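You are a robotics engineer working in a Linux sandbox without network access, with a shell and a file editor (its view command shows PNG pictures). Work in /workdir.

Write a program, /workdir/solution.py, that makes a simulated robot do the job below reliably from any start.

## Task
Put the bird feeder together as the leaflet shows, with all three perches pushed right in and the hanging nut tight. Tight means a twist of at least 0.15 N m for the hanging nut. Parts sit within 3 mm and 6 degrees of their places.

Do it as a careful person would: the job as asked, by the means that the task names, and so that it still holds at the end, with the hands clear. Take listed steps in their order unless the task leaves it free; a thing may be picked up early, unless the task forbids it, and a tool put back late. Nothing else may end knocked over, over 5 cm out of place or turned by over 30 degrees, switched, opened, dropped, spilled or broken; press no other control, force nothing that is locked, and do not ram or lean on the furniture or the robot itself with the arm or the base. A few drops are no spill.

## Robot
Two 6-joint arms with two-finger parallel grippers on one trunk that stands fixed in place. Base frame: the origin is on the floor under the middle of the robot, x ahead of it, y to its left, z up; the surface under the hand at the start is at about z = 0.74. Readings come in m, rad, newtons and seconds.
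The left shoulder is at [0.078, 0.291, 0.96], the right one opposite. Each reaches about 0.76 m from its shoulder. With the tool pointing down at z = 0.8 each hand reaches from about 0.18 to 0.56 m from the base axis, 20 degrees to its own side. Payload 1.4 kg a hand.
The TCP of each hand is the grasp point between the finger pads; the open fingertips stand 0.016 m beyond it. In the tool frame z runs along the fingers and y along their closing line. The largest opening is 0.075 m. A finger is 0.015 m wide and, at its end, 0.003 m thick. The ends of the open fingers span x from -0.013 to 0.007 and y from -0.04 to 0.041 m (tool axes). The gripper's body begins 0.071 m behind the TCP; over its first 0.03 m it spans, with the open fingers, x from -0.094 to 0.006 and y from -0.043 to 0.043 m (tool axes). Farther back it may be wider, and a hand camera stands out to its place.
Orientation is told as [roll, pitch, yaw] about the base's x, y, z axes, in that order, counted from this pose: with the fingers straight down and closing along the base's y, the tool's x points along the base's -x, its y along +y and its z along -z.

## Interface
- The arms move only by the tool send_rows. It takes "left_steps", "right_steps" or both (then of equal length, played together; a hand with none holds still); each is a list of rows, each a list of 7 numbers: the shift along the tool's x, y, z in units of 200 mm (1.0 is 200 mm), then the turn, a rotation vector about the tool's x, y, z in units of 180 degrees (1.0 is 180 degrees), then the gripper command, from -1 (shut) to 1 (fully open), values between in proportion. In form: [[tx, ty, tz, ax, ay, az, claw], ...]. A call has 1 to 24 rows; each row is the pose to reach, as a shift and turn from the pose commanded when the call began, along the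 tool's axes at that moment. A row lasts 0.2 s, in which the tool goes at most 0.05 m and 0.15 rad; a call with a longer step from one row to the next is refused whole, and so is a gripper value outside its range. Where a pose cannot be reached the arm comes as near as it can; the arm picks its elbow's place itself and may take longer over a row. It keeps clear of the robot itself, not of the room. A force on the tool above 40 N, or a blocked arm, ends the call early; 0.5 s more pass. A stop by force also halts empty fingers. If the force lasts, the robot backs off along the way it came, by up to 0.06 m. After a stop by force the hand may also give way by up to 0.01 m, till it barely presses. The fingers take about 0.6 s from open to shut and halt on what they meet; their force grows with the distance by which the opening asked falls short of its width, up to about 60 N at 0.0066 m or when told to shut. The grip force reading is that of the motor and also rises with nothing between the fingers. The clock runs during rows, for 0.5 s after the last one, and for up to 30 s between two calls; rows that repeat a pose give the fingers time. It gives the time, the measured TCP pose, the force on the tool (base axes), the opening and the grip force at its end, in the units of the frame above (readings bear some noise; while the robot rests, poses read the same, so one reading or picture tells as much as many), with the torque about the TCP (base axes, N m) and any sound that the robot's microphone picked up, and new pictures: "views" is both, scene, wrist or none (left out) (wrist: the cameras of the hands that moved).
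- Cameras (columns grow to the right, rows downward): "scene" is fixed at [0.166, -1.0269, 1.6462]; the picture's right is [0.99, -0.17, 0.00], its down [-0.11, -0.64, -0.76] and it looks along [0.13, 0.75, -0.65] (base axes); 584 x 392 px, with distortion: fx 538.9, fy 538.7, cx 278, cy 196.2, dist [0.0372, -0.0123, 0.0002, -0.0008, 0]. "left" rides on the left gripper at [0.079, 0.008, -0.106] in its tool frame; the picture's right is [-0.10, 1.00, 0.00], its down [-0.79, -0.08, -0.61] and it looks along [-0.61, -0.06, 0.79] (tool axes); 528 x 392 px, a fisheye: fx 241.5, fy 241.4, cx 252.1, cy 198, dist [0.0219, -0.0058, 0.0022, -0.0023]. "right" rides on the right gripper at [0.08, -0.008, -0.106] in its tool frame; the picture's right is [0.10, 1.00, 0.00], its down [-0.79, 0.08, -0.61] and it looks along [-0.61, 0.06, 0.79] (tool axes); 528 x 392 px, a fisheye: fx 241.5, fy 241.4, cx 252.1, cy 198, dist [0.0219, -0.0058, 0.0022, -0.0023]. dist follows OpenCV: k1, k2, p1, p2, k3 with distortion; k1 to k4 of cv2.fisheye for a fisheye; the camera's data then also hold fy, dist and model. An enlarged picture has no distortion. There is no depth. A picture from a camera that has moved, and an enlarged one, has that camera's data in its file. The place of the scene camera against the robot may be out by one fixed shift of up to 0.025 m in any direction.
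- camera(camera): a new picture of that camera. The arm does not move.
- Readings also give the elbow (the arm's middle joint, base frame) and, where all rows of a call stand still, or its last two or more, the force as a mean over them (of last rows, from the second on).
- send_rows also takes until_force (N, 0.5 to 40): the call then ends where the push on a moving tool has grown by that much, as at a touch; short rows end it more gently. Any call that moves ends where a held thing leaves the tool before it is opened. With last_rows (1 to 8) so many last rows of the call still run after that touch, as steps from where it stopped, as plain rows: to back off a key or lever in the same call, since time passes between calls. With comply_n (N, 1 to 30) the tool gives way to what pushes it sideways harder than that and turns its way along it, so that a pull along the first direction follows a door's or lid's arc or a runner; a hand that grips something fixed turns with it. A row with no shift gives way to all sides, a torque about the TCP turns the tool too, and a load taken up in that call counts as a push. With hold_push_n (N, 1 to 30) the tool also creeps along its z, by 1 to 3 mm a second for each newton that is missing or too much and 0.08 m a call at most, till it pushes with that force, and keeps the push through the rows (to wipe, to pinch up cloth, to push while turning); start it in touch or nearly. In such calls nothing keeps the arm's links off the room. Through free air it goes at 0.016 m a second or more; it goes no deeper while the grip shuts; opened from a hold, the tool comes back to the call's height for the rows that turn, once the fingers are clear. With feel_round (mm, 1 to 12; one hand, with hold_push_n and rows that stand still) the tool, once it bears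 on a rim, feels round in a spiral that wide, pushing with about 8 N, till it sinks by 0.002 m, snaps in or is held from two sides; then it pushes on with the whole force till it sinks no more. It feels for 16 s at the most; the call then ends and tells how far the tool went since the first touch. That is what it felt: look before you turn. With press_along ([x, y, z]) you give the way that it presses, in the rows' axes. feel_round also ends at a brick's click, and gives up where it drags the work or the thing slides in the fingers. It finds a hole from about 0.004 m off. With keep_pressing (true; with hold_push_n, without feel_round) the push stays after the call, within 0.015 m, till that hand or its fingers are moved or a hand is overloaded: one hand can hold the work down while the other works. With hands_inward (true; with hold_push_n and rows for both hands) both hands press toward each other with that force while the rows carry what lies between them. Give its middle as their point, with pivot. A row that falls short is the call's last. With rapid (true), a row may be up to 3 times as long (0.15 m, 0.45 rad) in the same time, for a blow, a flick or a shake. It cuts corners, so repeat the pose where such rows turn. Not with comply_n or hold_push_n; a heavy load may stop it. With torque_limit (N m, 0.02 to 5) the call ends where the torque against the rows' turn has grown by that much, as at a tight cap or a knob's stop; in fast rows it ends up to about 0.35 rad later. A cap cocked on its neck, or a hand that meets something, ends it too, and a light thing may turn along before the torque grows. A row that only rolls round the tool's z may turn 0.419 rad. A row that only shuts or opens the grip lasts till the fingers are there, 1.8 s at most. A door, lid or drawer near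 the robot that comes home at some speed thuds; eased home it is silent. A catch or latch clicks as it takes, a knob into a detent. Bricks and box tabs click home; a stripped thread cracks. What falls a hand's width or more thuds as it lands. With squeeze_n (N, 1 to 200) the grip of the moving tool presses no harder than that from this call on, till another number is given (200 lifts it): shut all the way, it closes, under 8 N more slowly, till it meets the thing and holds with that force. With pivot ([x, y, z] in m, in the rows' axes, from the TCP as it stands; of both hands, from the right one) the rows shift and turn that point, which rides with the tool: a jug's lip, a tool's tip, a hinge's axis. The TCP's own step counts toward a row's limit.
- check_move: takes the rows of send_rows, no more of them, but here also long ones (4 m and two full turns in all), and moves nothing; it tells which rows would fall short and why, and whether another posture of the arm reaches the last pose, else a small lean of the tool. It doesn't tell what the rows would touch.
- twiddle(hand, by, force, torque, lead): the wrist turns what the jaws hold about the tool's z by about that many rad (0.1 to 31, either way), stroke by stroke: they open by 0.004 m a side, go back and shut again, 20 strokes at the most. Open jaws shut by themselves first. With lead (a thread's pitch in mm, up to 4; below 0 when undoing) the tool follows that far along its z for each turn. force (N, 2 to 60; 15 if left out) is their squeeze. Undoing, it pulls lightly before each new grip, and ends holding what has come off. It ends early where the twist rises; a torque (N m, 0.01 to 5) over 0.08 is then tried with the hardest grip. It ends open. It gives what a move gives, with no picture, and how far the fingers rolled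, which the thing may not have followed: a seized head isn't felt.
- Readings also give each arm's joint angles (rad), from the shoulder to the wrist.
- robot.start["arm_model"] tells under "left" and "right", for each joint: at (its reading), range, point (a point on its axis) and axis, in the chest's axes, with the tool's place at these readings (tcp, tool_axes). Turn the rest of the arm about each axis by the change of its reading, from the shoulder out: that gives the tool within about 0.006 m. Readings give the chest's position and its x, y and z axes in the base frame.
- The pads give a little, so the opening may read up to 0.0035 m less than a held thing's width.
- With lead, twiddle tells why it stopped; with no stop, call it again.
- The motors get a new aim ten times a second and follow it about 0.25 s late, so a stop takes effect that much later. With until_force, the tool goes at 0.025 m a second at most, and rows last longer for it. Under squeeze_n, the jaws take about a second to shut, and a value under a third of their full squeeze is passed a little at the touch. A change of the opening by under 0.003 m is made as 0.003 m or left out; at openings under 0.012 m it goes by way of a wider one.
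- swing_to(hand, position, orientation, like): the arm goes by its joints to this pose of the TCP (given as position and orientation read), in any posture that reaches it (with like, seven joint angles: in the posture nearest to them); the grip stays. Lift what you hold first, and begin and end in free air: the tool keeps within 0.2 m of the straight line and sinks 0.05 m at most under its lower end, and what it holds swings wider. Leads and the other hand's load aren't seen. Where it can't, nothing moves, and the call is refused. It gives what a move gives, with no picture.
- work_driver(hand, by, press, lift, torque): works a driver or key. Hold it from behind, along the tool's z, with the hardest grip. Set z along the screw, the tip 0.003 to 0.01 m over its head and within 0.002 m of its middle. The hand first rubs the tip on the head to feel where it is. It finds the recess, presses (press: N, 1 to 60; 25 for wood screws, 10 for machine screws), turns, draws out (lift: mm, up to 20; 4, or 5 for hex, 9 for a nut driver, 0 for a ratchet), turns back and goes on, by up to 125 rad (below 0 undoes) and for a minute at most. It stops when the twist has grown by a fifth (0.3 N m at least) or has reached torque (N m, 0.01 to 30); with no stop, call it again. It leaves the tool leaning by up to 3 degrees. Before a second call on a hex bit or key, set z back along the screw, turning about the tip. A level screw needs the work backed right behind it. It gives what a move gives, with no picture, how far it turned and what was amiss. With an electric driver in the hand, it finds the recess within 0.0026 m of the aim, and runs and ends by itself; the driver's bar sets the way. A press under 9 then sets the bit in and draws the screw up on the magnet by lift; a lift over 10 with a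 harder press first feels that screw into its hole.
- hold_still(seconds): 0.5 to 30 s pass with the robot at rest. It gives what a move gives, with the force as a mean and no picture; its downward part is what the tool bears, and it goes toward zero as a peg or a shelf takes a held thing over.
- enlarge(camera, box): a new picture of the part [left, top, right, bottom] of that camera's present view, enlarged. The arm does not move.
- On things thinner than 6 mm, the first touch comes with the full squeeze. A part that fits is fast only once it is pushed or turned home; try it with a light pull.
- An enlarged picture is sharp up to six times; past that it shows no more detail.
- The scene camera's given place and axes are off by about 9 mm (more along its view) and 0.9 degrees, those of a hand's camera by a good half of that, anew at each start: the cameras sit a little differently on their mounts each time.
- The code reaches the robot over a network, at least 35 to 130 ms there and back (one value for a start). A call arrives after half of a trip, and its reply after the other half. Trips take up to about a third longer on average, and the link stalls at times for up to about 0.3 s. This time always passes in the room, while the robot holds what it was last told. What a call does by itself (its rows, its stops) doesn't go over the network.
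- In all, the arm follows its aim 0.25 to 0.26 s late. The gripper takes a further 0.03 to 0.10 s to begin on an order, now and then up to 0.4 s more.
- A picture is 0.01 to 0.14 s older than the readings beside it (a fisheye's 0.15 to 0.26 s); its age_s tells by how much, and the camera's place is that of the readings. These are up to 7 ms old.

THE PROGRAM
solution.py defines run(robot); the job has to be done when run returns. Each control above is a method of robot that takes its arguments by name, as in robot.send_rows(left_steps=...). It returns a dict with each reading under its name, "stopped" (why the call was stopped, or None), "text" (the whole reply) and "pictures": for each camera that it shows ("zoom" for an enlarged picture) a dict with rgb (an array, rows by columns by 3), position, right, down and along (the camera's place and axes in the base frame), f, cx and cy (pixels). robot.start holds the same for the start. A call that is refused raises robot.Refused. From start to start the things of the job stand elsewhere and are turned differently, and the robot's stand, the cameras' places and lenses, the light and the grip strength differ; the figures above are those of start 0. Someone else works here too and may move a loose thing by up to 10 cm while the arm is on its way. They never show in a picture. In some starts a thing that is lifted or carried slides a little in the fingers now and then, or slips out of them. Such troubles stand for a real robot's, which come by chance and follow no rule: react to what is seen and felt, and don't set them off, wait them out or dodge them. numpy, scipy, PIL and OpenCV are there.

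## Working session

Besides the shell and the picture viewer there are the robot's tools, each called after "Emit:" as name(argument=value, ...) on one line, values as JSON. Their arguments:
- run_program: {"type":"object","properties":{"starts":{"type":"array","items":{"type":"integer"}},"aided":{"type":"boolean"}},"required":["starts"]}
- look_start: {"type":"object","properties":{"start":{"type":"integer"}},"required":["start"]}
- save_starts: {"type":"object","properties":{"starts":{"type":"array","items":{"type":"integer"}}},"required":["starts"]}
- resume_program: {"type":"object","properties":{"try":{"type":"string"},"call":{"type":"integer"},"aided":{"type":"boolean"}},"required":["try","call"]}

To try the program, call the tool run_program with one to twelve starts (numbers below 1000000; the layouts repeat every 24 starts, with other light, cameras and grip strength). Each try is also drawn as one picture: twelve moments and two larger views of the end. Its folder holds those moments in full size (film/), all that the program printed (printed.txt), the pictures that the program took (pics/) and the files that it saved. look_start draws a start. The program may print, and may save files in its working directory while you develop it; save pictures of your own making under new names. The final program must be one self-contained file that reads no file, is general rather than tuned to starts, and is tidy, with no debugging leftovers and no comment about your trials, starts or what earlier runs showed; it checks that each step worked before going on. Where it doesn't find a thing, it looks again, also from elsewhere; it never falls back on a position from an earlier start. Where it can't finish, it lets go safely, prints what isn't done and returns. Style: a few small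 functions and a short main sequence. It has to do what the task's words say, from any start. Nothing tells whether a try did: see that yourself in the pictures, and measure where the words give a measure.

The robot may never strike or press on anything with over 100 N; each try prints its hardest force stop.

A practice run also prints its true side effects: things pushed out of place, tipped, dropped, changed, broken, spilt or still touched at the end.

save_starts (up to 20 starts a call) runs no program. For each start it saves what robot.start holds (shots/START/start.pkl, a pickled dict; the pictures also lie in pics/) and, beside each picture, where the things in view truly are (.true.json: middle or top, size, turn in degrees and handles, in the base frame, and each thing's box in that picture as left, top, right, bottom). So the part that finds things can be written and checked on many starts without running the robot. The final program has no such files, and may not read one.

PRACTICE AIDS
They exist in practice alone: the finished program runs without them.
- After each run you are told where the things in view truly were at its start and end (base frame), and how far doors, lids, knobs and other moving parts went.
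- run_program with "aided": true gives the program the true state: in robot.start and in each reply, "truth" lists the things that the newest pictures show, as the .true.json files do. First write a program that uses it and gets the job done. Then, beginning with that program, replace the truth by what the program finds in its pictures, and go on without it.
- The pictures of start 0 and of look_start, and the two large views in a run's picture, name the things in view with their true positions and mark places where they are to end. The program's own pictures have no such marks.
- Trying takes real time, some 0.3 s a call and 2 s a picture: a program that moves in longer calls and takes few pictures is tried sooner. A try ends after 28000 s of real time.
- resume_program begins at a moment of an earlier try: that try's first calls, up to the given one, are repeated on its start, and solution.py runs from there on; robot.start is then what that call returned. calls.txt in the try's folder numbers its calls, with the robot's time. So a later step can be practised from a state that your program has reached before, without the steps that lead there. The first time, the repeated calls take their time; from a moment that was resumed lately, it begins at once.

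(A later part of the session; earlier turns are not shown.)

```bash
cd /workdir; cat src/d_arm.py src/e_look.py
```

```text
# ---------------------------------------------------------------- moving

JOINT_CHOICES = np.arange(1, 64)[:, None] >> np.arange(6) & 1


class Arm(Hand):
    """Drives one arm. `aim` is where its motors are told to be; they stick within `friction` of it."""

    def __init__(self, bench, side):
        super().__init__(bench.belief, bench.robot.start, side)
        self.bench, self.claw, self.force = bench, 1.0, np.zeros(3)
        self.read(tool_pose(bench.robot.start, side))
        self.aim, self.friction = self.joints, array([3, 8, 5.5, 6, 6.5, 6]) / 1000

    @property
    def other(self):
        return next(arm for arm in self.bench.arms if arm is not self)

    @property
    def held(self):
        return [part for part in self.bench.parts if part.known and part.rides_on(self)]

    def rows(self, aims):
        steps = twist_between(SAME, inv(self.linkage.forward(self.aim)) @ self.linkage.forward(array(aims)))
        return np.c_[steps[:, :3] / 0.2, steps[:, 3:] / pi, np.full(len(steps), self.claw)].tolist()

    def follow(self, path, pace=1.0, **options):
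        """Follows a dense path of joint angles at a share of the top speed, aiming ahead by each joint's friction."""
        if not np.isfinite(path).all():
            raise Trouble("the %s arm cannot reach" % self.side)
        steps = twist_between(*(self.linkage.forward(p) for p in (path[:-1], path[1:])))
        effort = np.max([norm(steps[:, :3]) / 0.04, norm(steps[:, 3:]) / 0.12, abs(np.diff(path, axis=0)).max(1) / 0.17], 0)
        clock = np.r_[0, np.cumsum(effort / pace + 1e-9)]
        count = int(clock[-1]) + 1
        ticks = np.r_[0.4, np.arange(1, count), count - 0.4, count] if count > 1 else np.ones(1)
        marks = np.stack([np.interp(np.r_[0, ticks] / count * clock[-1], clock, joint) for joint in path.T], 1)
        lead, aims = self.aim - self.joints, []
        for before, joints in zip(marks, marks[1:]):
            lead = np.where(abs(joints - before) > 0.0007, np.sign(joints - before) * self.friction, lead)
            aims.append(joints + lead)
        aims += aims[-1:] * (3 if count > 3 else 1)
        for first in range(0, len(aims), 22):
            if stopped := self.bench.send({self: aims[first:first + 22]}, first + 22 < len(aims), **options):
                return stopped
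        return None

    def line(self, goal):
        """The joint angles along the straight way to this pose."""
        path = self.joints_for(nudge(self.pose, np.linspace(0, 1, 25)[:, None] * twist_between(self.pose, goal)))
        return np.vstack([self.joints, path[1:]])

    def glide(self, goal, pace=0.4, **options):
        return self.follow(self.line(goal), pace, **options)

    def settle(self, goal, within=MM, point=np.zeros(3), axis=Z):
        """Glides to a pose, and trims until this point of the tool is close to its place, above all across the axis.
        As each joint that moves lands a little off, it moves only those that are worth it."""
        weights = np.diag([1, 1, 1, 0.04, 0.04, 0.04]) - np.pad(0.55 * np.outer(axis, axis), (0, 3))
        for attempt in range(8):
            miss = weights @ twist_between(self.pose @ frame(point), goal @ frame(point))
            if norm(miss) < within * (1 + 0.06 * attempt):
                return
            rates = weights @ self.linkage.screws(self.joints, point).T * JOINT_CHOICES[:, None]
            turns = np.linalg.pinv(rates) @ miss
            costs = norm((rates @ turns[..., None])[..., 0] - miss) ** 2 + (rates ** 2).sum((1, 2)) * 0.003 ** 2
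            start, lead = self.joints, self.aim - self.joints
            path = self.line(goal) if norm(miss) > 4 * MM else array([start, start + turns[costs.argmin()]])
            if stopped := self.follow(path, 0.4):
                raise Trouble("the %s arm was stopped: %s" % (self.side, stopped))
            way = np.sign(path[-1] - start) * (abs(path[-1] - start) > 0.0007)
            short = np.clip((path[-1] - self.joints) * way, -0.01, 0.01) * (way * lead < 0)
            self.friction = np.clip(self.friction + 0.1 * short, 0.001, 0.016)

    def grip(self, gap, squeeze=30):
        """Opens the fingers to this gap, or shuts them with this force."""
        self.claw = float(np.clip(2 * gap / OPEN - 1, -1, 1))
        self.bench.send({self: [self.aim] * (3 if gap else 6)}, loaded=True, squeeze_n=squeeze)

    def balls(self, joints, gaps):
        """Spheres round hand and arm, some room to spare included: their centres for each posture, and radii."""
        links = frame(self.values[:3]) @ self.linkage.links(joints + self.bias(joints))
        finger = np.vstack([FINGER_BALLS + [0, gap / 2, 0, 0] for gap in gaps])
        hand = np.vstack([finger, finger * [1, -1, 1, 1], PALM_BALLS + [0, 0, 0, 0.002]])
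        points, outward = self.linkage.points, self.linkage.axes[4]
        centres = [apply(links[:, 5] @ self.linkage.tool, hand[:, :3]),
                   apply(links[:, 3], array([self.linkage.wrist + 0.068 * outward, points[3] + 0.045 * outward])),
                   apply(links[:, 2], np.linspace(points[2], points[3], 5)),
                   apply(links[:, 1], np.linspace(points[1], points[2], 4)[1:3])]
        return np.concatenate(centres, 1), np.r_[hand[:, 3], np.full(9, 0.052)]

    def clearance(self, joints, gaps=None, part=None):
        """For each posture, the least room round this arm with what it holds, or with these gaps at this part."""
        centres, radii = self.balls(joints, gaps or [self.gap])
        if self.held and part is None:
            skin = apply(inv(self.pose), np.vstack([apply(held.pose, held.kind.skin) for held in self.held]))
            centres = np.concatenate([centres, apply(self.pose_at(joints), skin)], 1)
            radii = np.r_[radii, np.zeros(len(skin))]
        return (self.room(centres, self.held + [part]) - radii).min(1)

    def room(self, points, ignored):
        """How far points are from the other arm and from all else but these parts."""
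        theirs, sizes = self.other.balls(self.other.joints[None], [self.other.gap])
        apart = (cdist(points.reshape(-1, 3), theirs[0]) - sizes).min(1).reshape(points.shape[:-1])
        return np.minimum(self.bench.distance(points, ignored), apart)

    def leeway(self, joints):
        """How far each posture is from the joints' limits and from a stretched elbow."""
        low, high = self.linkage.limits.T
        return np.nan_to_num(np.minimum(np.minimum(joints - low, high - joints).min(-1), 0.43 * joints[..., 2] ** 2), nan=-1)

    def withdraw(self, length=0.045):
        """Takes the open hand away: straight up, or back along the fingers, or as near to that as it reaches."""
        back, home = -self.pose[:3, 2], unit((self.linkage.points[0] - self.pose[:3, 3]) * [1, 1, 0])
        paths = array([self.line(shift(unit(way), length) @ self.pose) for way in (Z, back, Z + back, 3 * Z + home, Z + home)])
        paths = paths[self.leeway(paths).min(1) > 0]
        if not len(paths):
            raise Trouble("the %s arm cannot withdraw" % self.side)
        self.follow(max(paths, key=lambda path: np.minimum(self.clearance(path[::3]), 0.004).sum()), 0.4)

    def rate(self, poses, gaps, part):
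        """Marks from 0 to 1 for each row of stations: 0 if one is out of reach or touches something."""
        joints = self.joints_for(poses.reshape(-1, 4, 4)).reshape(poses.shape[:-2] + (6,))
        marks = np.clip((self.leeway(joints).min(-1) - 0.04) / 0.3, 0, 1) ** 0.5
        marks *= abs(np.diff(np.nan_to_num(joints), axis=-2)).max((-1, -2), initial=0) < 1
        for station in range(poses.shape[-3])[::-1]:
            alive = marks > 0
            if alive.any():
                room = self.clearance(joints[alive, station], gaps, part)
                marks[alive] *= np.clip((room - 0.002) / 0.01, 0, 1) ** 0.4
        return marks

    def route(self, goal, room=0.02):
        """A dense path to these joint angles that keeps this room, or as much as its ends allow."""
        ends, dice = array([self.joints, goal]), np.random.default_rng(0)
        tips, tight = self.pose_at(ends), self.clearance(ends) - 0.002

        def is_free(path):
            away = cdist(self.pose_at(path)[:, :3, 3], tips[:, :3, 3])
            return self.clearance(path) >= np.minimum((tight + 0.15 * away).min(1), room)

        def between(a, b):
            return np.linspace(a, b, int(abs(a - b).max() / 0.025) + 2)

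        straight = self.line(tips[1])
        if self.held and self.leeway(straight).min() > 0.03 and abs(np.diff(straight, axis=0)).max() < 0.3:
            if is_free(straight).all():
                return straight
        if is_free(between(*ends)).all():
            return between(*ends)
        raised = [self.joints_for(chain(shift(Z, np.linspace(0.03, 0.24, 8)), tip)) for tip in tips]
        mixed = ends[0] + dice.uniform(0, 1, (300, 6)) * (ends[1] - ends[0]) + dice.normal(0, 0.3, (300, 6))
        nodes = np.vstack([*raised, mixed])
        nodes = nodes[self.leeway(nodes) > 0.04]
        nodes = np.vstack([ends, nodes[is_free(nodes)][:90]])
        cost, proven = cdist(nodes, nodes) + 0.2, set()
        for _ in range(400):
            before, way = dijkstra(cost, indices=0, return_predecessors=True)[1], [1]
            while before[way[0]] >= 0:
                way.insert(0, before[way[0]])
            if len(way) == 1:
                break
            for a, b in set(zip(way, way[1:])) - proven:
                if not is_free(between(nodes[a], nodes[b])).all():
                    cost[a, b] = cost[b, a] = 0
                    break
                proven.add((a, b))
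            else:
                return np.vstack([between(nodes[a], nodes[b]) for a, b in zip(way, way[1:])])
        raise Trouble("no free way for the %s arm" % self.side)

    def travel(self, goal):
        """Goes to a pose through free air."""
        joints = self.joints_for(goal)
        if self.leeway(joints) < 0:
            raise Trouble("the %s arm cannot reach" % self.side)
        if stopped := self.follow(self.route(joints), 0.7 if self.held else 1):
            raise Trouble("the %s arm was stopped: %s" % (self.side, stopped))


class Bench:
    """The robot, its arms, the parts, and the room round them."""
    PLATFORM = array([(-0.2, -0.44, 0.80), (0.168, 0.44, 0.862)])
    SIDES = 0.56

    def __init__(self, robot):
        self.robot, self.belief = robot, Belief()
        self.parts = [Part(self.belief, kind) for kind in (DISH, ROOF, COLLAR, CONE, TUBE, PERCH, PERCH, PERCH, NUT)]
        self.dish, self.roof, self.collar, self.cone, self.tube, *self.perches, self.nut = self.parts
        self.rod = Part(self.belief, ROD, self.dish, shift(Z, ROD_TOP))
        self.arms = self.left, self.right = Arm(self, "left"), Arm(self, "right")
        self.board, self.cradles = array([(0.17, -0.5), (0.7, 0.5)]), []
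        self.floor = BOARD + 0.09                          # until the parts are found, all stay above the tallest

    def send(self, aims, loaded=False, **options):
        """Plays each arm's joint aims as rows; gives why they were stopped, if they were. Under load the lead is kept."""
        try:
            reply = self.robot.send_rows(**{arm.side + "_steps": arm.rows(aims[arm]) for arm in aims}, **options)
        except self.robot.Refused as why:
            raise Trouble("a move was refused: %s" % why)
        for arm in self.arms:
            arm.read(tool_pose(reply, arm.side))
            arm.gap, arm.force = reply[arm.side + "_finger_gap"], array(reply[arm.side + "_force"])
        for arm in aims:
            lead = (aims[arm][-1] - arm.joints) * (not reply["stopped"])
            arm.aim = arm.joints + (lead if loaded else np.clip(lead, -arm.friction, arm.friction))
        return reply["stopped"]

    def distance(self, points, ignored=(), room=True):
        """How far points are from the parts and cradles, and from the board, platform, leaflet and side tables."""
        cylinders = [(part.pose @ pose, *sizes) for part in self.parts if part.known and part not in ignored
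                     for pose, *sizes in part.kind.bulk] + self.cradles
        x, y, z = np.moveaxis(points, -1, 0)
        least = np.full(z.shape, np.inf)
        if room:
            leaflet = np.maximum((self.board[1, 0] if self.floor == BOARD else 0.5) + 0.3 * (z - BOARD) - x, z - 1.02)
            platform = norm(np.maximum(np.maximum(self.PLATFORM[0] - points, points - self.PLATFORM[1]), 0))
            least = np.min([z - self.floor + 0.003, leaflet + 0.01, platform, np.maximum(self.SIDES - abs(y), z - 0.98)], 0)
        for pose, radius, low, high in cylinders:
            u, v, w = np.moveaxis(apply(inv(pose), points), -1, 0)
            out, beyond = np.sqrt(u * u + v * v) - radius, np.maximum(low - w, w - high)
            corner = np.sqrt(out * out + beyond * beyond)
            least = np.minimum(least, np.where((out > 0) & (beyond > 0), corner, np.maximum(out, beyond)))
        return least


# ---------------------------------------------------------------- finding the parts

AGREE = 0.55


def margin(arm, part):
    """How far from its believed place a part may show to this camera."""
    jacobian = part.seen_from(arm.camera)[:3]
    return 0.006 + 2.5 * np.sqrt(np.linalg.eigvalsh(jacobian @ arm.belief.cov @ jacobian.T).max())


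def photograph(arm, part=None):
    """A picture from the hand's camera, enlarged on where the part may be; None if that is out of view."""
    if part is None:
        data = arm.bench.robot.camera(camera=arm.side)["pictures"][arm.side]
    else:
        points = apply(inv(arm.camera.pose) @ part.pose, part.kind.skin)
        usable = arm.lens.shows(points) & (unit(points)[:, 2] > 0.55)
        if usable.mean() < 0.4:
            return None
        pixels = arm.lens.pixels(points[usable])
        border = (margin(arm, part) / norm(points[usable]) * arm.lens.focal[0])[:, None]
        low, high = (pixels - border).min(0), (pixels + border).max(0)
        half = np.clip((high - low).max() / 2, 44, 150)
        middle = np.clip((low + high) / 2, half, arm.lens.size - half - 1)
        corners = np.r_[middle - half, middle + half].astype(int).tolist()
        data = arm.bench.robot.enlarge(camera=arm.side, box=corners)["pictures"]["zoom"]
    picture = Picture(data)
    arm.read(picture.read_pose @ inv(arm.mount))
    return picture


def blockers(arm, part=None):
    """The solids that may hide the part from this camera, with their poses in the camera's frame."""
    found = [solid for hand in arm.bench.arms if part is not hand.tips for solid in hand.solids()]
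    found.append(([Hull(box(*arm.bench.PLATFORM.T / MM))], SAME))
    eye = arm.camera.pose[:3, 3]
    for other in arm.bench.parts:
        if other.known and other is not (part.parent if part is arm.bench.rod else part) and not other.kind.clear:
            if part is None or norm(np.cross(other.middle - eye, unit(part.middle - eye))) < (
                    other.kind.radius + 1.5 * part.kind.radius):
                found.append((other.kind.solids, other.pose))
    return [(solids, inv(arm.camera.pose) @ pose) for solids, pose in found]


def measure(arm, part, picture, yaws=(0,)):
    """Finds the part in the picture near where it is believed, at one of these turns, and updates the belief."""
    camera, kind, hiding = arm.camera.pose, part.kind, blockers(arm, part)
    crop = Crop(picture, kind, inv(camera) @ part.pose, margin(arm, part))

    def expected():
        rows, sight = both(camera).T @ part.seen_from(arm.camera), apply(inv(camera), part.middle)
        to_origin = lever((inv(camera) @ part.pose)[:3, 3] - sight)
        noise = to_origin @ np.diag(np.repeat([0.12 * MM, 0.15 * MM / kind.radius], 3) ** 2) @ to_origin.T
        noise[:3, :3] += np.outer(sight, sight) * 0.004 ** 2
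        return rows, rows @ arm.belief.cov @ rows.T + noise

    if len(yaws) > 1:
        turns = frame(part.middle, np.multiply.outer(yaws, Z)) @ frame(-part.middle) @ part.pose
        part.local = turns[scan(crop, kind, inv(camera) @ turns, expected()[1], hiding)[0]]
    prior, (jacobian, doubt) = inv(camera) @ part.pose, expected()
    _, pose, left_open = scan(crop, kind, prior[None], doubt, hiding)
    pose, information, agreement = fit(crop, kind, sift(crop, kind, pose, left_open, hiding), prior, doubt, hiding)
    twist = twist_between(prior, pose)
    seen = agreement > AGREE and twist @ solve(doubt, twist) < 40
    if seen:
        arm.belief.update(jacobian, doubt, twist, information)
    return seen


def look(arm, part):
    """Looks at a part; if it isn't as believed, allows that it was pushed or has slid. Tells whether it was seen."""
    picture = photograph(arm, part)
    if picture is None:
        return False
    if measure(arm, part, picture):
        return True
    if part not in arm.bench.parts:
        return False
    before = arm.belief.cov.copy()
    part.loosen(spread(6, 6, 0, 0, 0, 8 if part.kind.period else 0) if part.parent is None else spread(4, 4, 4, 6, 6, 6))
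    if measure(arm, part, photograph(arm, part) or picture):
        return True
    arm.belief.cov = before
    return False


def search(arm, wanted, picture):
    """Looks over the board from where the hand is for those of these parts whose place isn't known."""
    bench = arm.bench
    for part in wanted:
        if part.known:
            continue
        kind = part.kind
        height = 0.015 if kind is DISH else apply(kind.rest, kind.middle)[2]
        spots = colour_spots(from_above(picture, arm.camera.pose, height, blockers(arm)), kind)
        places = np.dstack([GRID, np.full(spots.shape, BOARD + 0.015)])
        spots[bench.distance(places, room=False) < 0.006] = 0
        spots[(abs(GRID - bench.board.mean(0)) > np.ptp(bench.board, axis=0) / 2 + 0.03).any(-1)] = 0
        for _ in range(2):
            if spots.max() < 0.12:
                break
            place = GRID.reshape(-1, 2)[spots.argmax()]
            spots[norm(GRID - place) < max(0.03, 0.7 * kind.radius)] = 0
            part.rest(*place, 0, 4 + 0.12 * kind.radius / MM)
            aim_along(arm, part)
            close = photograph(arm, part)
            part.known = bool(close) and measure(arm, part, close, np.arange(0, kind.period + 1e-3, 10 * DEG))
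            if part.known:
                break


def aim_along(arm, part):
    """Notes that a part's place was read off this camera's picture, so that it shares the camera's errors."""
    change = np.eye(len(arm.belief.cov))
    carried = (lever(part.pose[:3, 3] - arm.camera.pose[:3, 3]) @ arm.camera.jacobian())[:3]
    sight = part.pose[:3, 3] - arm.camera.pose[:3, 3]
    change[part.errors][:2] += (carried - np.outer(sight / sight[2], carried[2]))[:2]
    arm.belief.cov = change @ arm.belief.cov @ change.T


def hand_poses(at, yaws, tilts, rolls=0.0):
    """Poses of the tool at a point; with a positive tilt the camera rises over that point."""
    return chain(frame(at), spin(Z, yaws), FINGERS_DOWN, spin(Y, tilts), spin(X, rolls))


def lookouts(arm):
    side = 1 if arm.side == "left" else -1
    return [hand_poses((x, side * y, z), side * yaw, tilt)[0] for x, y, z, yaw, tilt in (
        (0.38, 0.22, 1.04, -0.4, -0.35), (0.3, 0.33, 1.0, 0, -0.05), (0.45, 0.33, 1.0, 0, -0.3),
        (0.3, 0.12, 1.0, -0.5, -0.05))]


def park(arm):
    home = lookouts(arm)[1]
    if norm(twist_between(arm.pose, home)[:3]) > 0.04:
        arm.travel(home)


def watch(arm, point, prefer, distances=(0.19, 0.25, 0.32)):
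    """Brings the camera to see a point past the fingers, from the free place that gets the best mark for its joint
    angles, the way to the camera and its distance. Tells whether there was such a place."""
    if any(part.kind is ROOF for part in arm.held):
        sights = unit(array([(-0.04, 0, 1)]))
    else:
        sights = unit(array([(-0.25, 0, 1), (-0.7, 0.65, 0.75), (-0.7, -0.65, 0.75)]))[:3 if arm.gap < 0.02 else 1]
    aimed = frame(-arm.mount[:3, 3] - np.multiply.outer(distances, sights))
    poses = chain(hand_poses(point, angles(18), np.arange(-1.3, 0.61, 0.19), np.arange(-0.9, 1, 0.3)), aimed)
    joints, eyes = arm.joints_for(poses), (poses @ arm.mount)[:, :3, 3] - point
    marks = np.where(arm.leeway(joints) > 0.06, prefer(np.nan_to_num(joints), unit(eyes), norm(eyes)), -99)
    ranked = np.argsort(-marks)[:min((marks > -99).sum(), 1500)]
    sight_lines = point + eyes[ranked, None] * np.linspace(0.2, 0.9, 8)[:, None]
    open_view = (arm.room(sight_lines, arm.held + arm.other.held) / norm(sight_lines - point)).min(1, initial=0.25)
    marks = marks[ranked] + 5 * open_view
    ranked = ranked[np.argsort(-marks)[:(open_view > 0).sum()]]
    for batch in np.array_split(ranked, 10):
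        free = batch[arm.clearance(joints[batch]) > 0.022] if len(batch) else []
        if len(free):
            arm.travel(poses[free[0]])
            return True
    return False


def watch_across(arm, point, axis, steep):
    """Brings the camera to see a point from close by, across this axis, and about this steeply from above."""
    return watch(arm, point, lambda joints, ways, distances: -abs(ways @ axis) - 0.5 * abs(ways[:, 2] - steep)
                 - 4 * distances - 0.05 * norm(joints - arm.joints))


def watch_near(arm, point, pose):
    """Brings the camera to see a point from a posture close to that for this pose, so that their errors are alike."""
    near = arm.joints_for(pose)
    return watch(arm, point, lambda joints, ways, distances: -norm(joints - near) - 2 * distances)


def calibrate(arm):
    """Looks at the dish from postures far apart, which shows the errors of the arm's joints and camera."""
    dish, visited = arm.bench.dish, [arm.joints]

    def novelty(joints, ways, distances):
        return cdist(joints, visited).min(1) - 0.25 * norm(joints - arm.joints) - 9 * (ways[:, 2] < 0.6)

    for distance in (0.33, 0.33, 0.3, 0.3, 0.27, 0.27):
        if watch(arm, dish.pose[:3, 3] + 0.02 * Z, novelty, [distance]):
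            visited.append(arm.joints)
            look(arm, dish)


def outline_board(bench, greys):
    """Puts the board where these maps from above are grey, with other colours round it."""
    size = (BOARD_SIZE / 0.0025).astype(int)
    kernel = np.pad(np.ones(size), 12, constant_values=-2)
    score = cv2.filter2D(np.sign(np.sum(greys, 0)).astype(np.float32), -1, kernel, borderType=cv2.BORDER_CONSTANT)
    bench.board = GRID.reshape(-1, 2)[score.argmax()] + np.outer((-0.5, 0.5), BOARD_SIZE)


def sweep(bench, wanted):
    """Searches for these parts from one lookout after another."""
    for arm, pose in [(arm, pose) for arm in bench.arms for pose in lookouts(arm)]:
        if not all(part.known for part in wanted):
            park(arm.other)
            arm.travel(pose)
            search(arm, wanted, photograph(arm))
    for part in wanted:
        if not part.known:
            raise Trouble("cannot find the " + part.kind.name)


def survey(bench):
    """Learns the errors of both arms, and finds the board and all parts."""
    for arm in bench.arms:
        for pose in lookouts(arm)[1::-1]:
            arm.travel(pose)
            if look(arm, arm.tips):
                break
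        arm.grip(0)
    sweep(bench, [bench.dish])
    greys = []
    for arm in bench.arms:
        park(arm.other)
        calibrate(arm)
        for pose in lookouts(arm)[:2]:
            arm.travel(pose)
            colour = from_above(photograph(arm), arm.camera.pose, 0, blockers(arm))
            greys.append(np.where(norm(colour) < 0.25, 1.5, -1.0 * (colour[..., 0] < 9)))
    outline_board(bench, greys)
    bench.floor = BOARD
    sweep(bench, bench.parts)
    bench.cradles = [(perch.pose @ shift(X, 0.009), 0.011, z * MM, (z + 6) * MM) for perch in bench.perches for z in (20, 60.5)]
```

```bash
cd /workdir; cat src/f_handle.py src/g_perch.py; cat dev/harness.py; cat solution.py
```

```text
# ---------------------------------------------------------------- handling

ROUND = spin(Z, angles(18))
LIFT = shift(Z, 0.045)


class Grip:
    """Ways to hold a part: poses of the tool in its frame, turns that leave it the same, width, squeeze,
    and how much wider the fingers open."""

    def __init__(self, poses, turns, width, squeeze, slack=22):
        self.poses, self.turns, self.width, self.squeeze = poses, turns, width * MM, squeeze
        self.gap = min((width + slack) * MM, OPEN)


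def tip_grips(heights, tilts, yaws=0.0, across=SAME):
    """Poses of the tool that hold with the ends of the fingers at these heights of a part's axis."""
    return chain(shift(Z, array(heights) * MM), across, hand_poses(0 * Z, yaws, array(tilts) * DEG), shift(Z, -0.01))


GRIPS = {
    DISH: Grip(tip_grips((160, 177), (-30, -15, 0), angles(18)), SAME[None], 6, 60),
    CONE: Grip(tip_grips(9.5, (12, 16, 20)), ROUND, 38, 35),
    COLLAR: Grip(tip_grips(46, (12, 16, 20), angles(18)[:6]), THIRDS, 56, 40),
    PERCH: Grip(tip_grips(49.5, (-25, -15, -5, 5, 12), pi, inv(LYING)), spin(Z, angles(72)), 12, 60, 8),
    TUBE: Grip(tip_grips((55, 70), (-55, -40, -25, -10)), ROUND, 54.6, 20),
    ROOF: Grip(tip_grips(26, (-45, -30, -15, 0, 12)), ROUND, 25.2, 45),
    NUT: Grip(tip_grips(6, (-110, -95, -80, -70, 90, 110)), ROUND, 26, 45, 18),
}


def rate_ways(arm, part, way, holds):
    """The tool's poses along a part's way for each turn and hold, and their marks."""
    grip = GRIPS[part.kind]
    stations = way @ (grip.turns[:, None] @ holds)[:, :, None]
    return stations, arm.rate(stations, [grip.gap, grip.width], part)


def best_way(arm, part, way, hold):
    stations, marks = rate_ways(arm, part, way, hold[None])
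    if marks.max() == 0:
        raise Trouble("the %s arm cannot reach the %s" % (arm.side, part.kind.name))
    return stations[marks.argmax(), 0]


def from_over(pose):
    return array([LIFT, SAME]) @ pose


class Options:
    """The holds by which an arm can pick a part up."""

    def __init__(self, arm, part):
        holds = GRIPS[part.kind].poses
        marks = rate_ways(arm, part, from_over(part.pose), holds)[1].max(0)
        self.arm, self.part, self.holds, self.marks = arm, part, holds[marks > 0], marks[marks > 0]

    def best(self, way):
        """The best mark for bringing the part along this way, and the hold for it."""
        if not len(self.holds):
            return 0, None
        marks = self.marks * rate_ways(self.arm, self.part, way, self.holds)[1].max(0)
        return marks.max(), self.holds[marks.argmax()]


def grasp(arm, part, hold):
    """Shuts the hand on a part."""
    grip = GRIPS[part.kind]
    arm.grip(grip.gap)
    above, at = best_way(arm, part, from_over(part.pose), hold)
    chosen = inv(part.pose) @ at
    arm.travel(above)
    for height in (0.02, 0):
        if not look(arm, part):
            raise Trouble("cannot see the " + part.kind.name)
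        arm.settle(shift(Z, height) @ part.pose @ chosen, 1.3 * MM + 0.1 * height)
    arm.grip(0, grip.squeeze)
    if abs(arm.gap - grip.width + 0.001) > 0.004:
        raise Trouble("missed the " + part.kind.name)
    part.place(arm, inv(chosen), spread(0.1, 0.4, 0.1, 1, 0.1, 1))
    allow_slide(part, 2)


def allow_slide(part, size):
    """Allows that a held part has slid by some millimetres, and as many degrees, between the pads."""
    to_origin = lever(part.local[:3, 3] - 0.01 * Z)
    part.loosen(to_origin @ spread(*size * array([1, 0.1, 1, 0.3, 1.3, 0.3])) @ to_origin.T)


def pick(arm, part, hold, lift=0.045):
    grasp(arm, part, hold)
    arm.settle(shift(Z, lift) @ arm.pose, 3 * MM)
    if not look(arm, part):
        raise Trouble("lost the " + part.kind.name)


class Track:
    """A straight way of a held part along the z of a frame fixed on another part; stations are heights on it."""

    def __init__(self, arm, part, base, frames, stations):
        self.arm, self.part, self.base, grip = arm, part, base, GRIPS[part.kind]
        ways = base.pose @ chain(frames, grip.turns)[:, None] @ shift(Z, array(stations))
        marks = arm.rate(ways @ inv(part.local), [grip.gap, grip.width], part)
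        if marks.max() == 0:
            raise Trouble("the %s arm cannot bring the %s there" % (arm.side, part.kind.name))
        self.frame = chain(frames, grip.turns)[marks.argmax()]

    def tool(self, height):
        return self.base.pose @ self.frame @ shift(Z, height) @ inv(self.part.local)

    @property
    def height(self):
        return (inv(self.base.pose @ self.frame) @ self.part.pose)[2, 3]

    def settle(self, height, within):
        self.arm.settle(self.tool(height), within, self.part.local[:3, 3], self.part.pose[:3, 2])

    def sink(self, stop):
        """Goes down in short steps as long as the part follows; tells whether it got there."""
        for height in np.r_[np.arange(self.height - 0.006, stop, -0.006), stop - 0.002, stop - 0.003]:
            self.arm.glide(self.tool(height), 0.25)
            if self.height < stop + 0.001 or self.height > height + 0.0045:
                break
        return self.height < stop + 0.002


def let_go(arm, part, parent):
    """Opens the fingers, a little wider than for taking the part if there is room, and takes the hand away."""
    part.attach(parent)
    gaps = np.minimum(GRIPS[part.kind].gap + array([0, 0.005, 0.01]), OPEN)
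    arm.grip(max(gaps, key=lambda gap: gap + min(3 * (arm.clearance(arm.joints[None], [gap], part)[0] - 0.002), 0)))
    arm.withdraw()


def look_over(arm, parts):
    """Looks at parts that stand together, from half above; tells whether the first was seen."""
    watch(arm, parts[0].middle * [1, 1, 0] + Z * (BOARD + 0.04), lambda joints, ways, distances:
          -3 * abs(ways[:, 2] - 0.75) - 3 * abs(distances - 0.25) - 0.3 * norm(joints - arm.joints))
    return [look(arm, part) for part in parts][0]


def move(arm, part, hold, goal):
    """Sets a part down somewhere else on the board."""
    pick(arm, part, hold, 0.02)
    arm.travel(shift(Z, 0.02) @ goal @ inv(part.local))
    allow_slide(part, 2)
    look(arm, part)
    arm.settle(shift(Z, 0.006) @ goal @ inv(part.local), 2 * MM)
    arm.glide(shift(Z, -0.002) @ goal @ inv(part.local), 0.15)
    let_go(arm, part, None)
    part.rest_again(5)
    if not look_over(arm, [other for other in (arm.bench.collar,) if other.parent is part] + [part]):
        raise Trouble("lost the " + part.kind.name)


def free_places(bench, part, spots):
    """The poses for those spots (x, y, yaw) at which a part, with all that rides on it, would stand free on the board."""
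    load = [other for other in bench.parts if other.known and other.rides_on(part)]
    skin = apply(part.kind.rest @ inv(part.pose), np.vstack([apply(other.pose, other.kind.skin) for other in load]))
    skin = np.vstack([skin * [share, share, 1] for share in (0.3, 0.65, 1)])
    on_board = (abs(spots[:, :2] - bench.board.mean(0)) < BOARD_SIZE / 2 - 0.8 * part.kind.bulk[0][1] - 0.01).all(1)
    poses = frame(spots[on_board] * [1, 1, 0] + Z * BOARD, spots[on_board] * Z)
    return poses[bench.distance(apply(poses, skin[skin[:, 2] < 0.09]), load, room=False).min(1, initial=1) > 0.012] @ part.kind.rest


def arrange(bench, part, plan, good=0.3):
    """Moves a part to where the mark of a plan is best, unless that is good already. A plan is a tuple, mark first."""
    here, dice, carriers = part.local, np.random.default_rng(0), [Options(arm, part) for arm in bench.arms]
    best, chosen = 1.5 * plan()[0], None
    spots = dice.uniform([bench.board[0, 0], -0.3, -pi], [bench.board[1, 0], 0.3, pi], (900, 3))
    for _ in range(3 * int(best < 1.5 * good)):
        for goal in free_places(bench, part, spots):
            part.local = goal
            mark = plan()[0]
            for carrier in carriers * int(mark > best):
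                ease, hold = carrier.best(from_over(goal))
                if mark * ease ** 0.3 > best:
                    best, chosen = mark * ease ** 0.3, (carrier.arm, part, hold, goal)
        part.local = here
        if chosen:
            spots = dice.normal(spot_of(chosen[3], part.kind), [0.02, 0.02, 0.25], (50, 3))
    if chosen:
        park(chosen[0].other)
        move(*chosen)
    if plan()[0] == 0:
        raise Trouble("there is no room or reach for it")
    return plan()[1:]


# ---------------------------------------------------------------- fitting parts

HOME, MOUTH = 30 * MM, 48 * MM                     # how far out a tenon's tip is when home, and a socket's mouth
STIFFNESS = array([80, 80, 80, 10, 10, 10])        # of the joints, in N m per rad
OVER = ROD_TOP + 7 * MM

# Heights over the board at which a part meets its fit, is let go, and sits.
HEIGHTS = {kind: array(heights) * MM for kind, heights in {
    CONE: (182, 52, 13.5), COLLAR: (26, 13.5, 13.5), TUBE: (72.5, 63.5, 63.5), ROOF: (168, 139.5, 139.5),
    NUT: (182, 182, 172.3)}.items()}


def doubt_across(part, base):
    """How unsure the part's place against its base is, across its own axis."""
    rows = (both(part.pose).T @ part.seen_from(base))[:2]
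    return np.sqrt(np.linalg.eigvalsh(rows @ part.belief.cov @ rows.T).max())


def enter(track, meet, depth, marks):
    """Brings a held part onto or into its base at this height, and so much deeper. It looks at the part and at
    these marks, with the other hand too if need be; where the part bears on a rim, it backs off and tries again."""
    arm, part, eyes = track.arm, track.part, [track.arm]
    for attempt in range(5):
        track.settle(meet + 0.007, 1.5 * MM)
        allow_slide(part, 1)
        for eye in eyes:
            for thing in [part] + marks:
                look(eye, thing)
        if attempt in (1, 3) or attempt == 0 and doubt_across(part, track.base) > 0.6 * MM:
            arm.other.grip(0)
            point = apply(track.base.pose @ track.frame, Z * (meet + 0.007))
            if watch_across(arm.other, point, part.pose[:3, 2], 0.6 if part.kind is PERCH else 0.1):
                eyes = [arm, arm.other]
                for thing in marks + [part]:
                    look(arm.other, thing)
        track.settle(meet + 0.003, 0.7 * MM)
        if track.sink(meet - depth):
            return
        arm.bench.dish.loosen(spread(1, 1, 0, 0, 0, 1))
    raise Trouble("the %s does not go in" % part.kind.name)


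def press(arm, way, force):
    """Pushes the fingertips this way, against what is there, by aiming each joint as far ahead as that takes."""
    torques = arm.linkage.screws(arm.joints, 0.01 * Z)[:, :3] @ way * force
    arm.bench.send({arm: [arm.aim + share * torques / STIFFNESS for share in (0.3, 0.6, 1, 1)]}, loaded=True)


def plan_perch(bench, options):
    taken = [perch.local[:3, 2] for perch in bench.perches if perch.parent is bench.collar]
    plans = [(0, None, None, None)]
    for socket in SOCKETS:
        for option in options * all(way @ socket[:3, 2] < 0.5 for way in taken):
            mark, hold = option.best(bench.collar.pose @ socket @ shift(Z, array([MOUTH + 0.012, HOME])))
            plans.append((mark, option.arm, hold, socket))
    return max(plans, key=lambda plan: plan[0])


def fit_perch(bench, perch):
    collar, options = bench.collar, [Options(arm, perch) for arm in bench.arms]
    arm, hold, socket = arrange(bench, bench.dish, lambda: plan_perch(bench, options), 0.15)
    park(arm.other)
    pick(arm, perch, hold)
    track = Track(arm, perch, collar, socket, [MOUTH + 0.012, HOME])
    watch_near(arm, collar.middle + 0.02 * Z, track.tool(MOUTH))
    for part in (collar, bench.dish):
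        look(arm, part)
    arm.travel(track.tool(MOUTH + 0.017))
    enter(track, MOUTH, MOUTH - HOME - 0.004, [collar, bench.dish])
    arm.glide(track.tool(HOME), 0.25)
    press(arm, -perch.pose[:3, 2], 2.5)
    let_go(arm, perch, collar)
    perch.place(collar, socket @ shift(Z, HOME), spread(1.5, 1.5, 1, 3, 3, 3))
    bench.dish.loosen(spread(1, 1, 0, 0, 0, 1))
    for part in (collar, perch):
        look(arm.other, part)


def plan_stack(bench, options):
    stations = shift(Z, np.linspace(OVER, HEIGHTS[options[0].part.kind][1], 3))
    return max(((*option.best(bench.dish.pose @ stations), option.arm) for option in options), key=lambda plan: plan[0])


def stack(bench, part):
    dish, (meet, stop, seat) = bench.dish, HEIGHTS[part.kind]
    options = [Options(arm, part) for arm in bench.arms]
    hold, arm = arrange(bench, dish, lambda: plan_stack(bench, options), 0.3)
    park(arm.other)
    pick(arm, part, hold)
    base = bench.collar if part is bench.tube else dish
    track = Track(arm, part, base, shift(Z, -FLOOR * (base is not dish)), np.linspace(OVER, stop, 3))
    marks = [other for other in (bench.collar, bench.roof) if other.known and other.rides_on(dish)] + [dish]
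    watch_near(arm, bench.rod.pose[:3, 3] - 0.06 * Z, track.tool(OVER))
    for other in marks + [bench.rod]:
        look(arm, other)
    arm.travel(track.tool(OVER + 0.006))
    if meet < 0.1:
        allow_slide(part, 1)
        look(arm, part)
        arm.glide(track.tool(meet + 0.025))
    enter(track, meet, min(meet - stop, 0.012), marks + [bench.rod] * int(meet > 0.1))
    if stop < meet - 0.013:
        if arm.other.pose[2, 3] < 1 or True:
            park(arm.other)
        arm.glide(track.tool(stop + 0.008), 0.3)
        track.sink(stop)
    let_go(arm, part, base)
    part.place(base, track.frame @ shift(Z, seat), spread(0.6, 0.6, 3, 1.5, 1.5, 3))
    look(arm, part)
"dev only: logs, checkpoints"
import sys,os,pickle,io,time,traceback,glob,json
import numpy as np, cv2
import feeder as F
from feeder import *
np.set_printoptions(precision=2,suppress=True,linewidth=220)
KINDS={k.name:k for k in (DISH,CONE,COLLAR,PERCH,TUBE,ROOF,NUT,ROD,TIPS)}
class G: n=0; t=0; logf=None; bench=None; truth=None; pic=None; last={}; quiet=False
def log(*a):
    s='%4d %6.1f '%(G.n,G.t)+' '.join(str(x) for x in a)
    if G.logf: G.logf.write(s+'\n'); G.logf.flush()
    elif not G.quiet: print(s)
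F.log=log
class Spy:
    def __init__(s,robot): s._r=robot; s.start=robot.start; s.Refused=robot.Refused
    def __getattr__(s,name):
        f=getattr(s._r,name)
        def call(**k):
            try: r=f(**k)
            except s._r.Refused as e:
                log('REFUSED',name,str(e)[:300]); raise
            G.n+=1; G.t=r.get('time',G.t); G.reply=r
            if r.get('truth'): G.truth=r['truth']
            if r.get('pictures'): G.pic={k:v for k,v in list(r['pictures'].values())[0].items() if k!='rgb'}
            txt=r.get('text','')
            extra=[l for l in txt.split('\n') if l and not l.startswith(('time','left_','right_','chest','truth')) and 'joints allow' not in l] if name not in('enlarge','camera') else []
            if G.gaps and name=='send_rows': log('   gaps',[(r[h+'_finger_gap'],r[h+'_gripper_force']) for h in('left','right')])
            if r.get('stopped') or (extra and G.verbose): log('  reply',name,r.get('stopped'),extra)
            return r
        return call
G.verbose=True; G.gaps=False
class Pk(pickle.Pickler):
    def persistent_id(s,o):
        if isinstance(o,F.Kind): return o.name
        if isinstance(o,Spy) or o is getattr(G.bench,'robot',0): return 'robot'
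        if isinstance(o,np.ndarray) and o.ndim==3 and o.size>1e5: return 'none'
class Up(pickle.Unpickler):
    def persistent_load(s,k): return s.robot if k=='robot' else None if k=='none' else KINDS[k]
def dump(o,f):
    with open(f,'wb') as h: Pk(h).dump(o)
def undump(f,robot=None):
    u=Up(open(f,'rb')); u.robot=robot; return u.load()
def mark(name,*extra):
    dump((G.bench,G.n,extra),f'ck_{name}.pkl'); log('MARK',name,'call',G.n)
def overlay(pic,kind,pose,hiding,pose0=None):
    im=np.clip(pic.rgb,0,255).astype(np.uint8); k=528/len(im); im=cv2.resize(im,(528,528),interpolation=cv2.INTER_CUBIC)
    for P,cols in ((pose0,((0,255,255),)*2),(pose,((255,0,0),(0,0,255)))):
        if P is None: continue
        e=Edges(pic,kind,P,hiding,(7 if P is pose else 14)/k)
        if len(e.points)==0: continue
        for u,o in zip(e.project(P)[0],e.outline): cv2.circle(im,tuple(np.round(((u+.5)*k-.5)*16).astype(int).tolist()),18,cols[0] if o else cols[1],-1,cv2.LINE_AA,4)
    return im
_fit,_measure=F.fit,F.measure
def fit_(picture,kind,pose,prior,doubt,blockers):
    r=_fit(picture,kind,pose,prior,doubt,blockers); G.last=dict(crop=picture,pose=r[0],info=r[1],agree=r[2],prior=prior,doubt=doubt,hiding=blockers,size=picture.size); return r
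def measure_(arm,part,picture,*a,**k):
    if G.logf: dump((arm.bench,arm.side,arm.belief.bodies.index(part),G.pic,a),f'm/{G.n:04d}.pkl')
    t=time.time(); ok=_measure(arm,part,picture,*a,**k); L=G.last
    tw=twist_between(L['prior'],L['pose']); w=both(arm.camera.pose)@tw*np.repeat([1e3,1/DEG],3)
    G.line='%s %s %s agree %.2f chi %.1f size %d'%(arm.side[0].upper(),part.kind.name,'ok' if ok else 'NO',L['agree'],tw@solve(L['doubt'],tw),L['size'])
    log('see',G.line,w.round(1),'%.1fs'%(time.time()-t))
    G.im=overlay(L['crop'],part.kind,L['pose'],L['hiding'],L['prior'])
    cv2.putText(G.im,'%d %s'%(G.n,G.line),(3,18),0,.55,(255,255,0),2)
    if G.logf: cv2.imwrite(f'm/{G.n:04d}.jpg',G.im[...,::-1])
    return ok
F.fit,F.measure=fit_,measure_
U=np.repeat([1e3,1/DEG],3)
def rel(a,c):
    J=both(c.pose).T@a.seen_from(c); return twist_between(SAME,inv(c.pose)@a.pose)*U, np.sqrt(np.diag(J@a.belief.cov@J.T))*U
def report(b):
    for a in b.arms:
        sd=np.sqrt(np.diag(b.belief.cov))
        log(a.side,'base',a.values[:3]*1e3,'off',a.values[3:9]/DEG,'sd',sd[a.errors][3:9]/DEG,'sag',a.values[9:15]/DEG,'cam',twist_between(a.mount,a.camera.local)*np.repeat([1e3,1/DEG],3),'sd',sd[a.camera.errors]*np.repeat([1e3,1/DEG],3))
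    for p in b.parts: log(p.kind.name,p.known,(p.middle*1e3).round(1),'z axis',p.pose[:3,2],'yaw %.1f'%(np.arctan2(p.pose[1,0],p.pose[0,0])/DEG))
    log('board',b.board.round(3).tolist())
def begin(robot,ck=None):
    os.makedirs('m',exist_ok=True); G.logf=open('log.txt','w'); spy=Spy(robot); G.n=0; G.truth=robot.start.get('truth')
    if ck:
        G.bench,G.n,G.extra=undump(ck,spy); log('resumed',ck)
    else: G.bench=Bench(spy)
    return G.bench
def guarded(f,*a):
    try: f(*a)
    except Exception:
        log(traceback.format_exc()); print(traceback.format_exc()[-700:])
def snap(cam,name,box=None):
    r=G.bench.robot.enlarge(camera=cam,box=box) if box else G.bench.robot.camera(camera=cam)
    cv2.imwrite(name+'.jpg',list(r['pictures'].values())[0]['rgb'][...,::-1])
def scene(P,size,name):
    if not hasattr(G,'sc'): G.sc=G.bench.robot.camera(camera='scene')['pictures']['scene']
    c=G.sc; x=array([c['right'],c['down'],c['along']])@(array(P)-c['position']); u=x[:2]/x[2]*c['f']+[c['cx'],c['cy']]; w=size*c['f']/x[2]/2
    box=[int(max(0,u[0]-w*1.3)),int(max(0,u[1]-w)),int(min(583,u[0]+w*1.3)),int(min(391,u[1]+w))]
    try: snap('scene',name,box)
    except Exception: pass
def load_pic(run,ref):
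    for f in sorted(glob.glob(run+'/pics/*.json')):
        d=json.load(open(f))
        if 'f' in d and all(np.allclose(d[k],ref[k]) for k in ('f','cx','cy','position','age_s')): break
    else: raise KeyError
    d['rgb']=cv2.imread(f[:-4]+'png')[...,::-1].copy(); return Picture(d)
def replay(run,n):
    b,side,i,ref,a=undump(f'{run}/m/{n:04d}.pkl'); arm=getattr(b,side); G.n=n
    return b,arm,b.belief.bodies[i],load_pic(run,ref),a
def tile(ims,cols=4,scale=.7,out='/workdir/pics/m.png'):
    ims=[cv2.resize(i,None,fx=scale,fy=scale,interpolation=cv2.INTER_AREA) for i in ims]
    h=max(i.shape[0] for i in ims);w=max(i.shape[1] for i in ims)
    W=np.zeros((h*((len(ims)+cols-1)//cols),w*cols,3),np.uint8)
    for k,i in enumerate(ims): W[k//cols*h:k//cols*h+i.shape[0],k%cols*w:k%cols*w+i.shape[1]]=i
    cv2.imwrite(out,W[...,::-1])
_glide=F.Arm.glide
def glide_(self,goal,*a,**k):
    q0=self.joints; tq=self.joints_for(goal); r=_glide(self,goal,*a,**k)
    if G.moves: log('   glide',self.side[0],'want',((tq-q0)*1e3).round(),'miss',((tq-self.joints)*1e3).round(),'lead',((self.aim-self.joints)*1e3).round(),(twist_between(self.pose,goal)*U).round(1))
    return r
F.Arm.glide=glide_; G.moves=True
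def zoom(arm,P,name,half=44):
    u=arm.lens.pixels(apply(inv(arm.camera.pose),P)); u=np.clip(u,half,arm.lens.size-half-1); snap(arm.side,name,np.r_[u-half,u+half].astype(int).tolist())
import sys; sys.path.insert(0,'/workdir/dev')
from harness import *
def truth(b):
    b.robot.camera(camera='scene'); T={t['name']:t for t in G.truth}
    log('   truth',[(k[-4:],T[k]['centre'],T[k]['yaw'],T[k]['tilt'],T[k]['foot_top_z']) for k in ('hanging nut','feeder dish') if k in T],[ {x:y for x,y in T['hanging nut'].items() if x not in('name','centre','size','yaw','tilt','foot_top_z','box')}] if 'hanging nut' in T else '')
def go(b):
    G.moves=False; part=b.nut; dish=b.dish; track,=G.extra; arm=track.arm
    allow_slide(part,5)
    for eye in (arm,arm.other):
        for o in [part,b.roof,b.rod]: look(eye,o)
        log(*rel(part,b.rod))
    track.settle(.185,.6*MM); look(arm,part); look(arm.other,part); log(*rel(part,b.rod)); truth(b); mark('nut_over',track)
    for h in (.182,.179,.176,.173):
        arm.glide(track.tool(h),.2); log(h,track.height,arm.force,G.reply['right_wrist_torque']); truth(b)
    zoom(arm.other,b.rod.pose[:3,3],'z1'); zoom(arm,b.rod.pose[:3,3],'z0'); mark('nut_on',track)
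def run(robot):
    b=begin(robot,'/workdir/runs/045_start9/ck_nut_over.pkl'); guarded(go,b)
```

```bash
cd /workdir; ./last.sh 40 260; ls runs | tail -5; ls pics | head -50; cat last.sh ov.py build.py
```

```text
/workdir/runs/046_start9
 506    0.0 resumed /workdir/runs/045_start9/ck_nut_over.pkl
 507    0.0 see R nut ok agree 0.61 chi 4.7 size 156 [ 0.6  2.7  1.6 -0.3 -0.3  4.5] 0.8s
 508    0.0 see R roof ok agree 0.67 chi 3.4 size 163 [ 1.3 -0.   0.9  0.1 -0.2 -0.1] 0.3s
 509    0.0 see R rod NO agree 0.41 chi 0.2 size 184 [ 0.  -0.2  0.1  0.   0.  -0. ] 0.2s
 509    0.0 [ 1.7   1.91  4.6  -0.08  0.61 24.42] [0.74 0.48 0.42 0.39 0.39 0.92]
 510    0.0 see L nut ok agree 0.64 chi 8.6 size 145 [-0.6 -1.  -0.6 -0.8 -0.2 -0.2] 0.5s
 511    0.0 see L roof ok agree 0.84 chi 2.3 size 200 [ 0.  -0.8  0.1 -0.1  0.1 -0. ] 0.3s
 512    0.0 see L rod ok agree 0.72 chi 0.4 size 136 [ 0.1  0.1  0.1 -0.   0.  -0. ] 0.2s
 512    0.0 [ 1.26  2.17  4.02 -0.25  0.98 24.35] [0.54 0.25 0.16 0.29 0.29 0.84]
 521  840.0 see R nut ok agree 0.71 chi 2.0 size 200 [ 0.2 -0.   0.1  0.1  0.   0.3] 0.6s
 522  840.0 see L nut ok agree 0.71 chi 5.0 size 144 [ 0.6 -1.3 -1.  -0.3  0.  -0.2] 0.4s
 522  840.0 [-0.91 -1.46  3.57  0.25  0.42 19.51] [0.56 0.29 0.21 0.24 0.22 0.72]
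 523  840.0    truth [(' nut', [0.276, -0.011, 0.956], -177.0, 1, [0.934, 0.978]), ('dish', [0.275, -0.011, 0.84], 163.0, 0, [0.749, 0.931])] [{}]
 523  840.0 MARK nut_over call 523
 524  843.2 0.182 0.1801650792864986 [ 0.4 -1.3  1.2] [-0.03, 0.03, -0.02]
 525  843.2    truth [(' nut', [0.274, -0.011, 0.951], -176.0, 1, [0.93, 0.973]), ('dish', [0.275, -0.011, 0.84], 163.0, 0, [0.749, 0.931])] [{}]
 526  844.3 0.179 0.17785513615143445 [-1.1 -2.5 -1.1] [0.11, 0.08, 0.0]
 527  844.3    truth [(' nut', [0.275, -0.01, 0.949], -176.0, 0, [0.928, 0.971]), ('dish', [0.275, -0.011, 0.84], 163.0, 0, [0.749, 0.931])] [{}]
 528  845.4 0.176 0.17799053992532476 [ 0.2 -2.7  2.7] [-0.13, 0.14, 0.0]
 529  845.4    truth [(' nut', [0.275, -0.011, 0.949], -176.0, 0, [0.927, 0.971]), ('dish', [0.275, -0.011, 0.84], 163.0, 0, [0.749, 0.931])] [{}]
 530  846.5 0.173 0.17776158183333446 [ 0.  -4.8  5.7] [-0.11, 0.22, -0.05]
 531  846.5    truth [(' nut', [0.275, -0.011, 0.949], -176.0, 0, [0.927, 0.971]), ('dish', [0.275, -0.011, 0.84], 163.0, 0, [0.749, 0.931])] [{}]
 533  846.5 MARK nut_on call 533
042_start9
043_start9
044_start9
045_start9
046_start9
m.png
m1.png
m2.png
scenes.png
#!/bin/bash
d=$(ls -d /workdir/runs/* | tail -1); echo $d; tail -n ${1:-200} $d/log.txt | cut -c1-${2:-200}
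import sys,glob; sys.path.insert(0,'/workdir/dev')
from harness import tile,cv2
run=glob.glob('/workdir/runs/'+sys.argv[1])[0]; cols,scale=int(sys.argv[2]),float(sys.argv[3]); ims=[]
for a in sys.argv[4:]:
    f=f'{run}/m/{int(a):04d}.jpg' if a.isdigit() else (glob.glob(f'{run}/{a}')+glob.glob(f'{run}/{a}.jpg')+glob.glob(f'{run}/pics/{a}.png'))[0]
    im=cv2.imread(f)[...,::-1].copy()
    if not a.isdigit(): cv2.putText(im,a,(3,18),0,.55,(255,255,0),2)
    ims.append(im)
tile(ims,cols,scale)
import sys,glob
src=''.join(open(f).read() for f in sorted(glob.glob('/workdir/src/[a-y]_*.py')))
open('/workdir/dev/feeder.py','w').write(src)
if 'final' in sys.argv: open('/workdir/solution.py','w').write(src)
```

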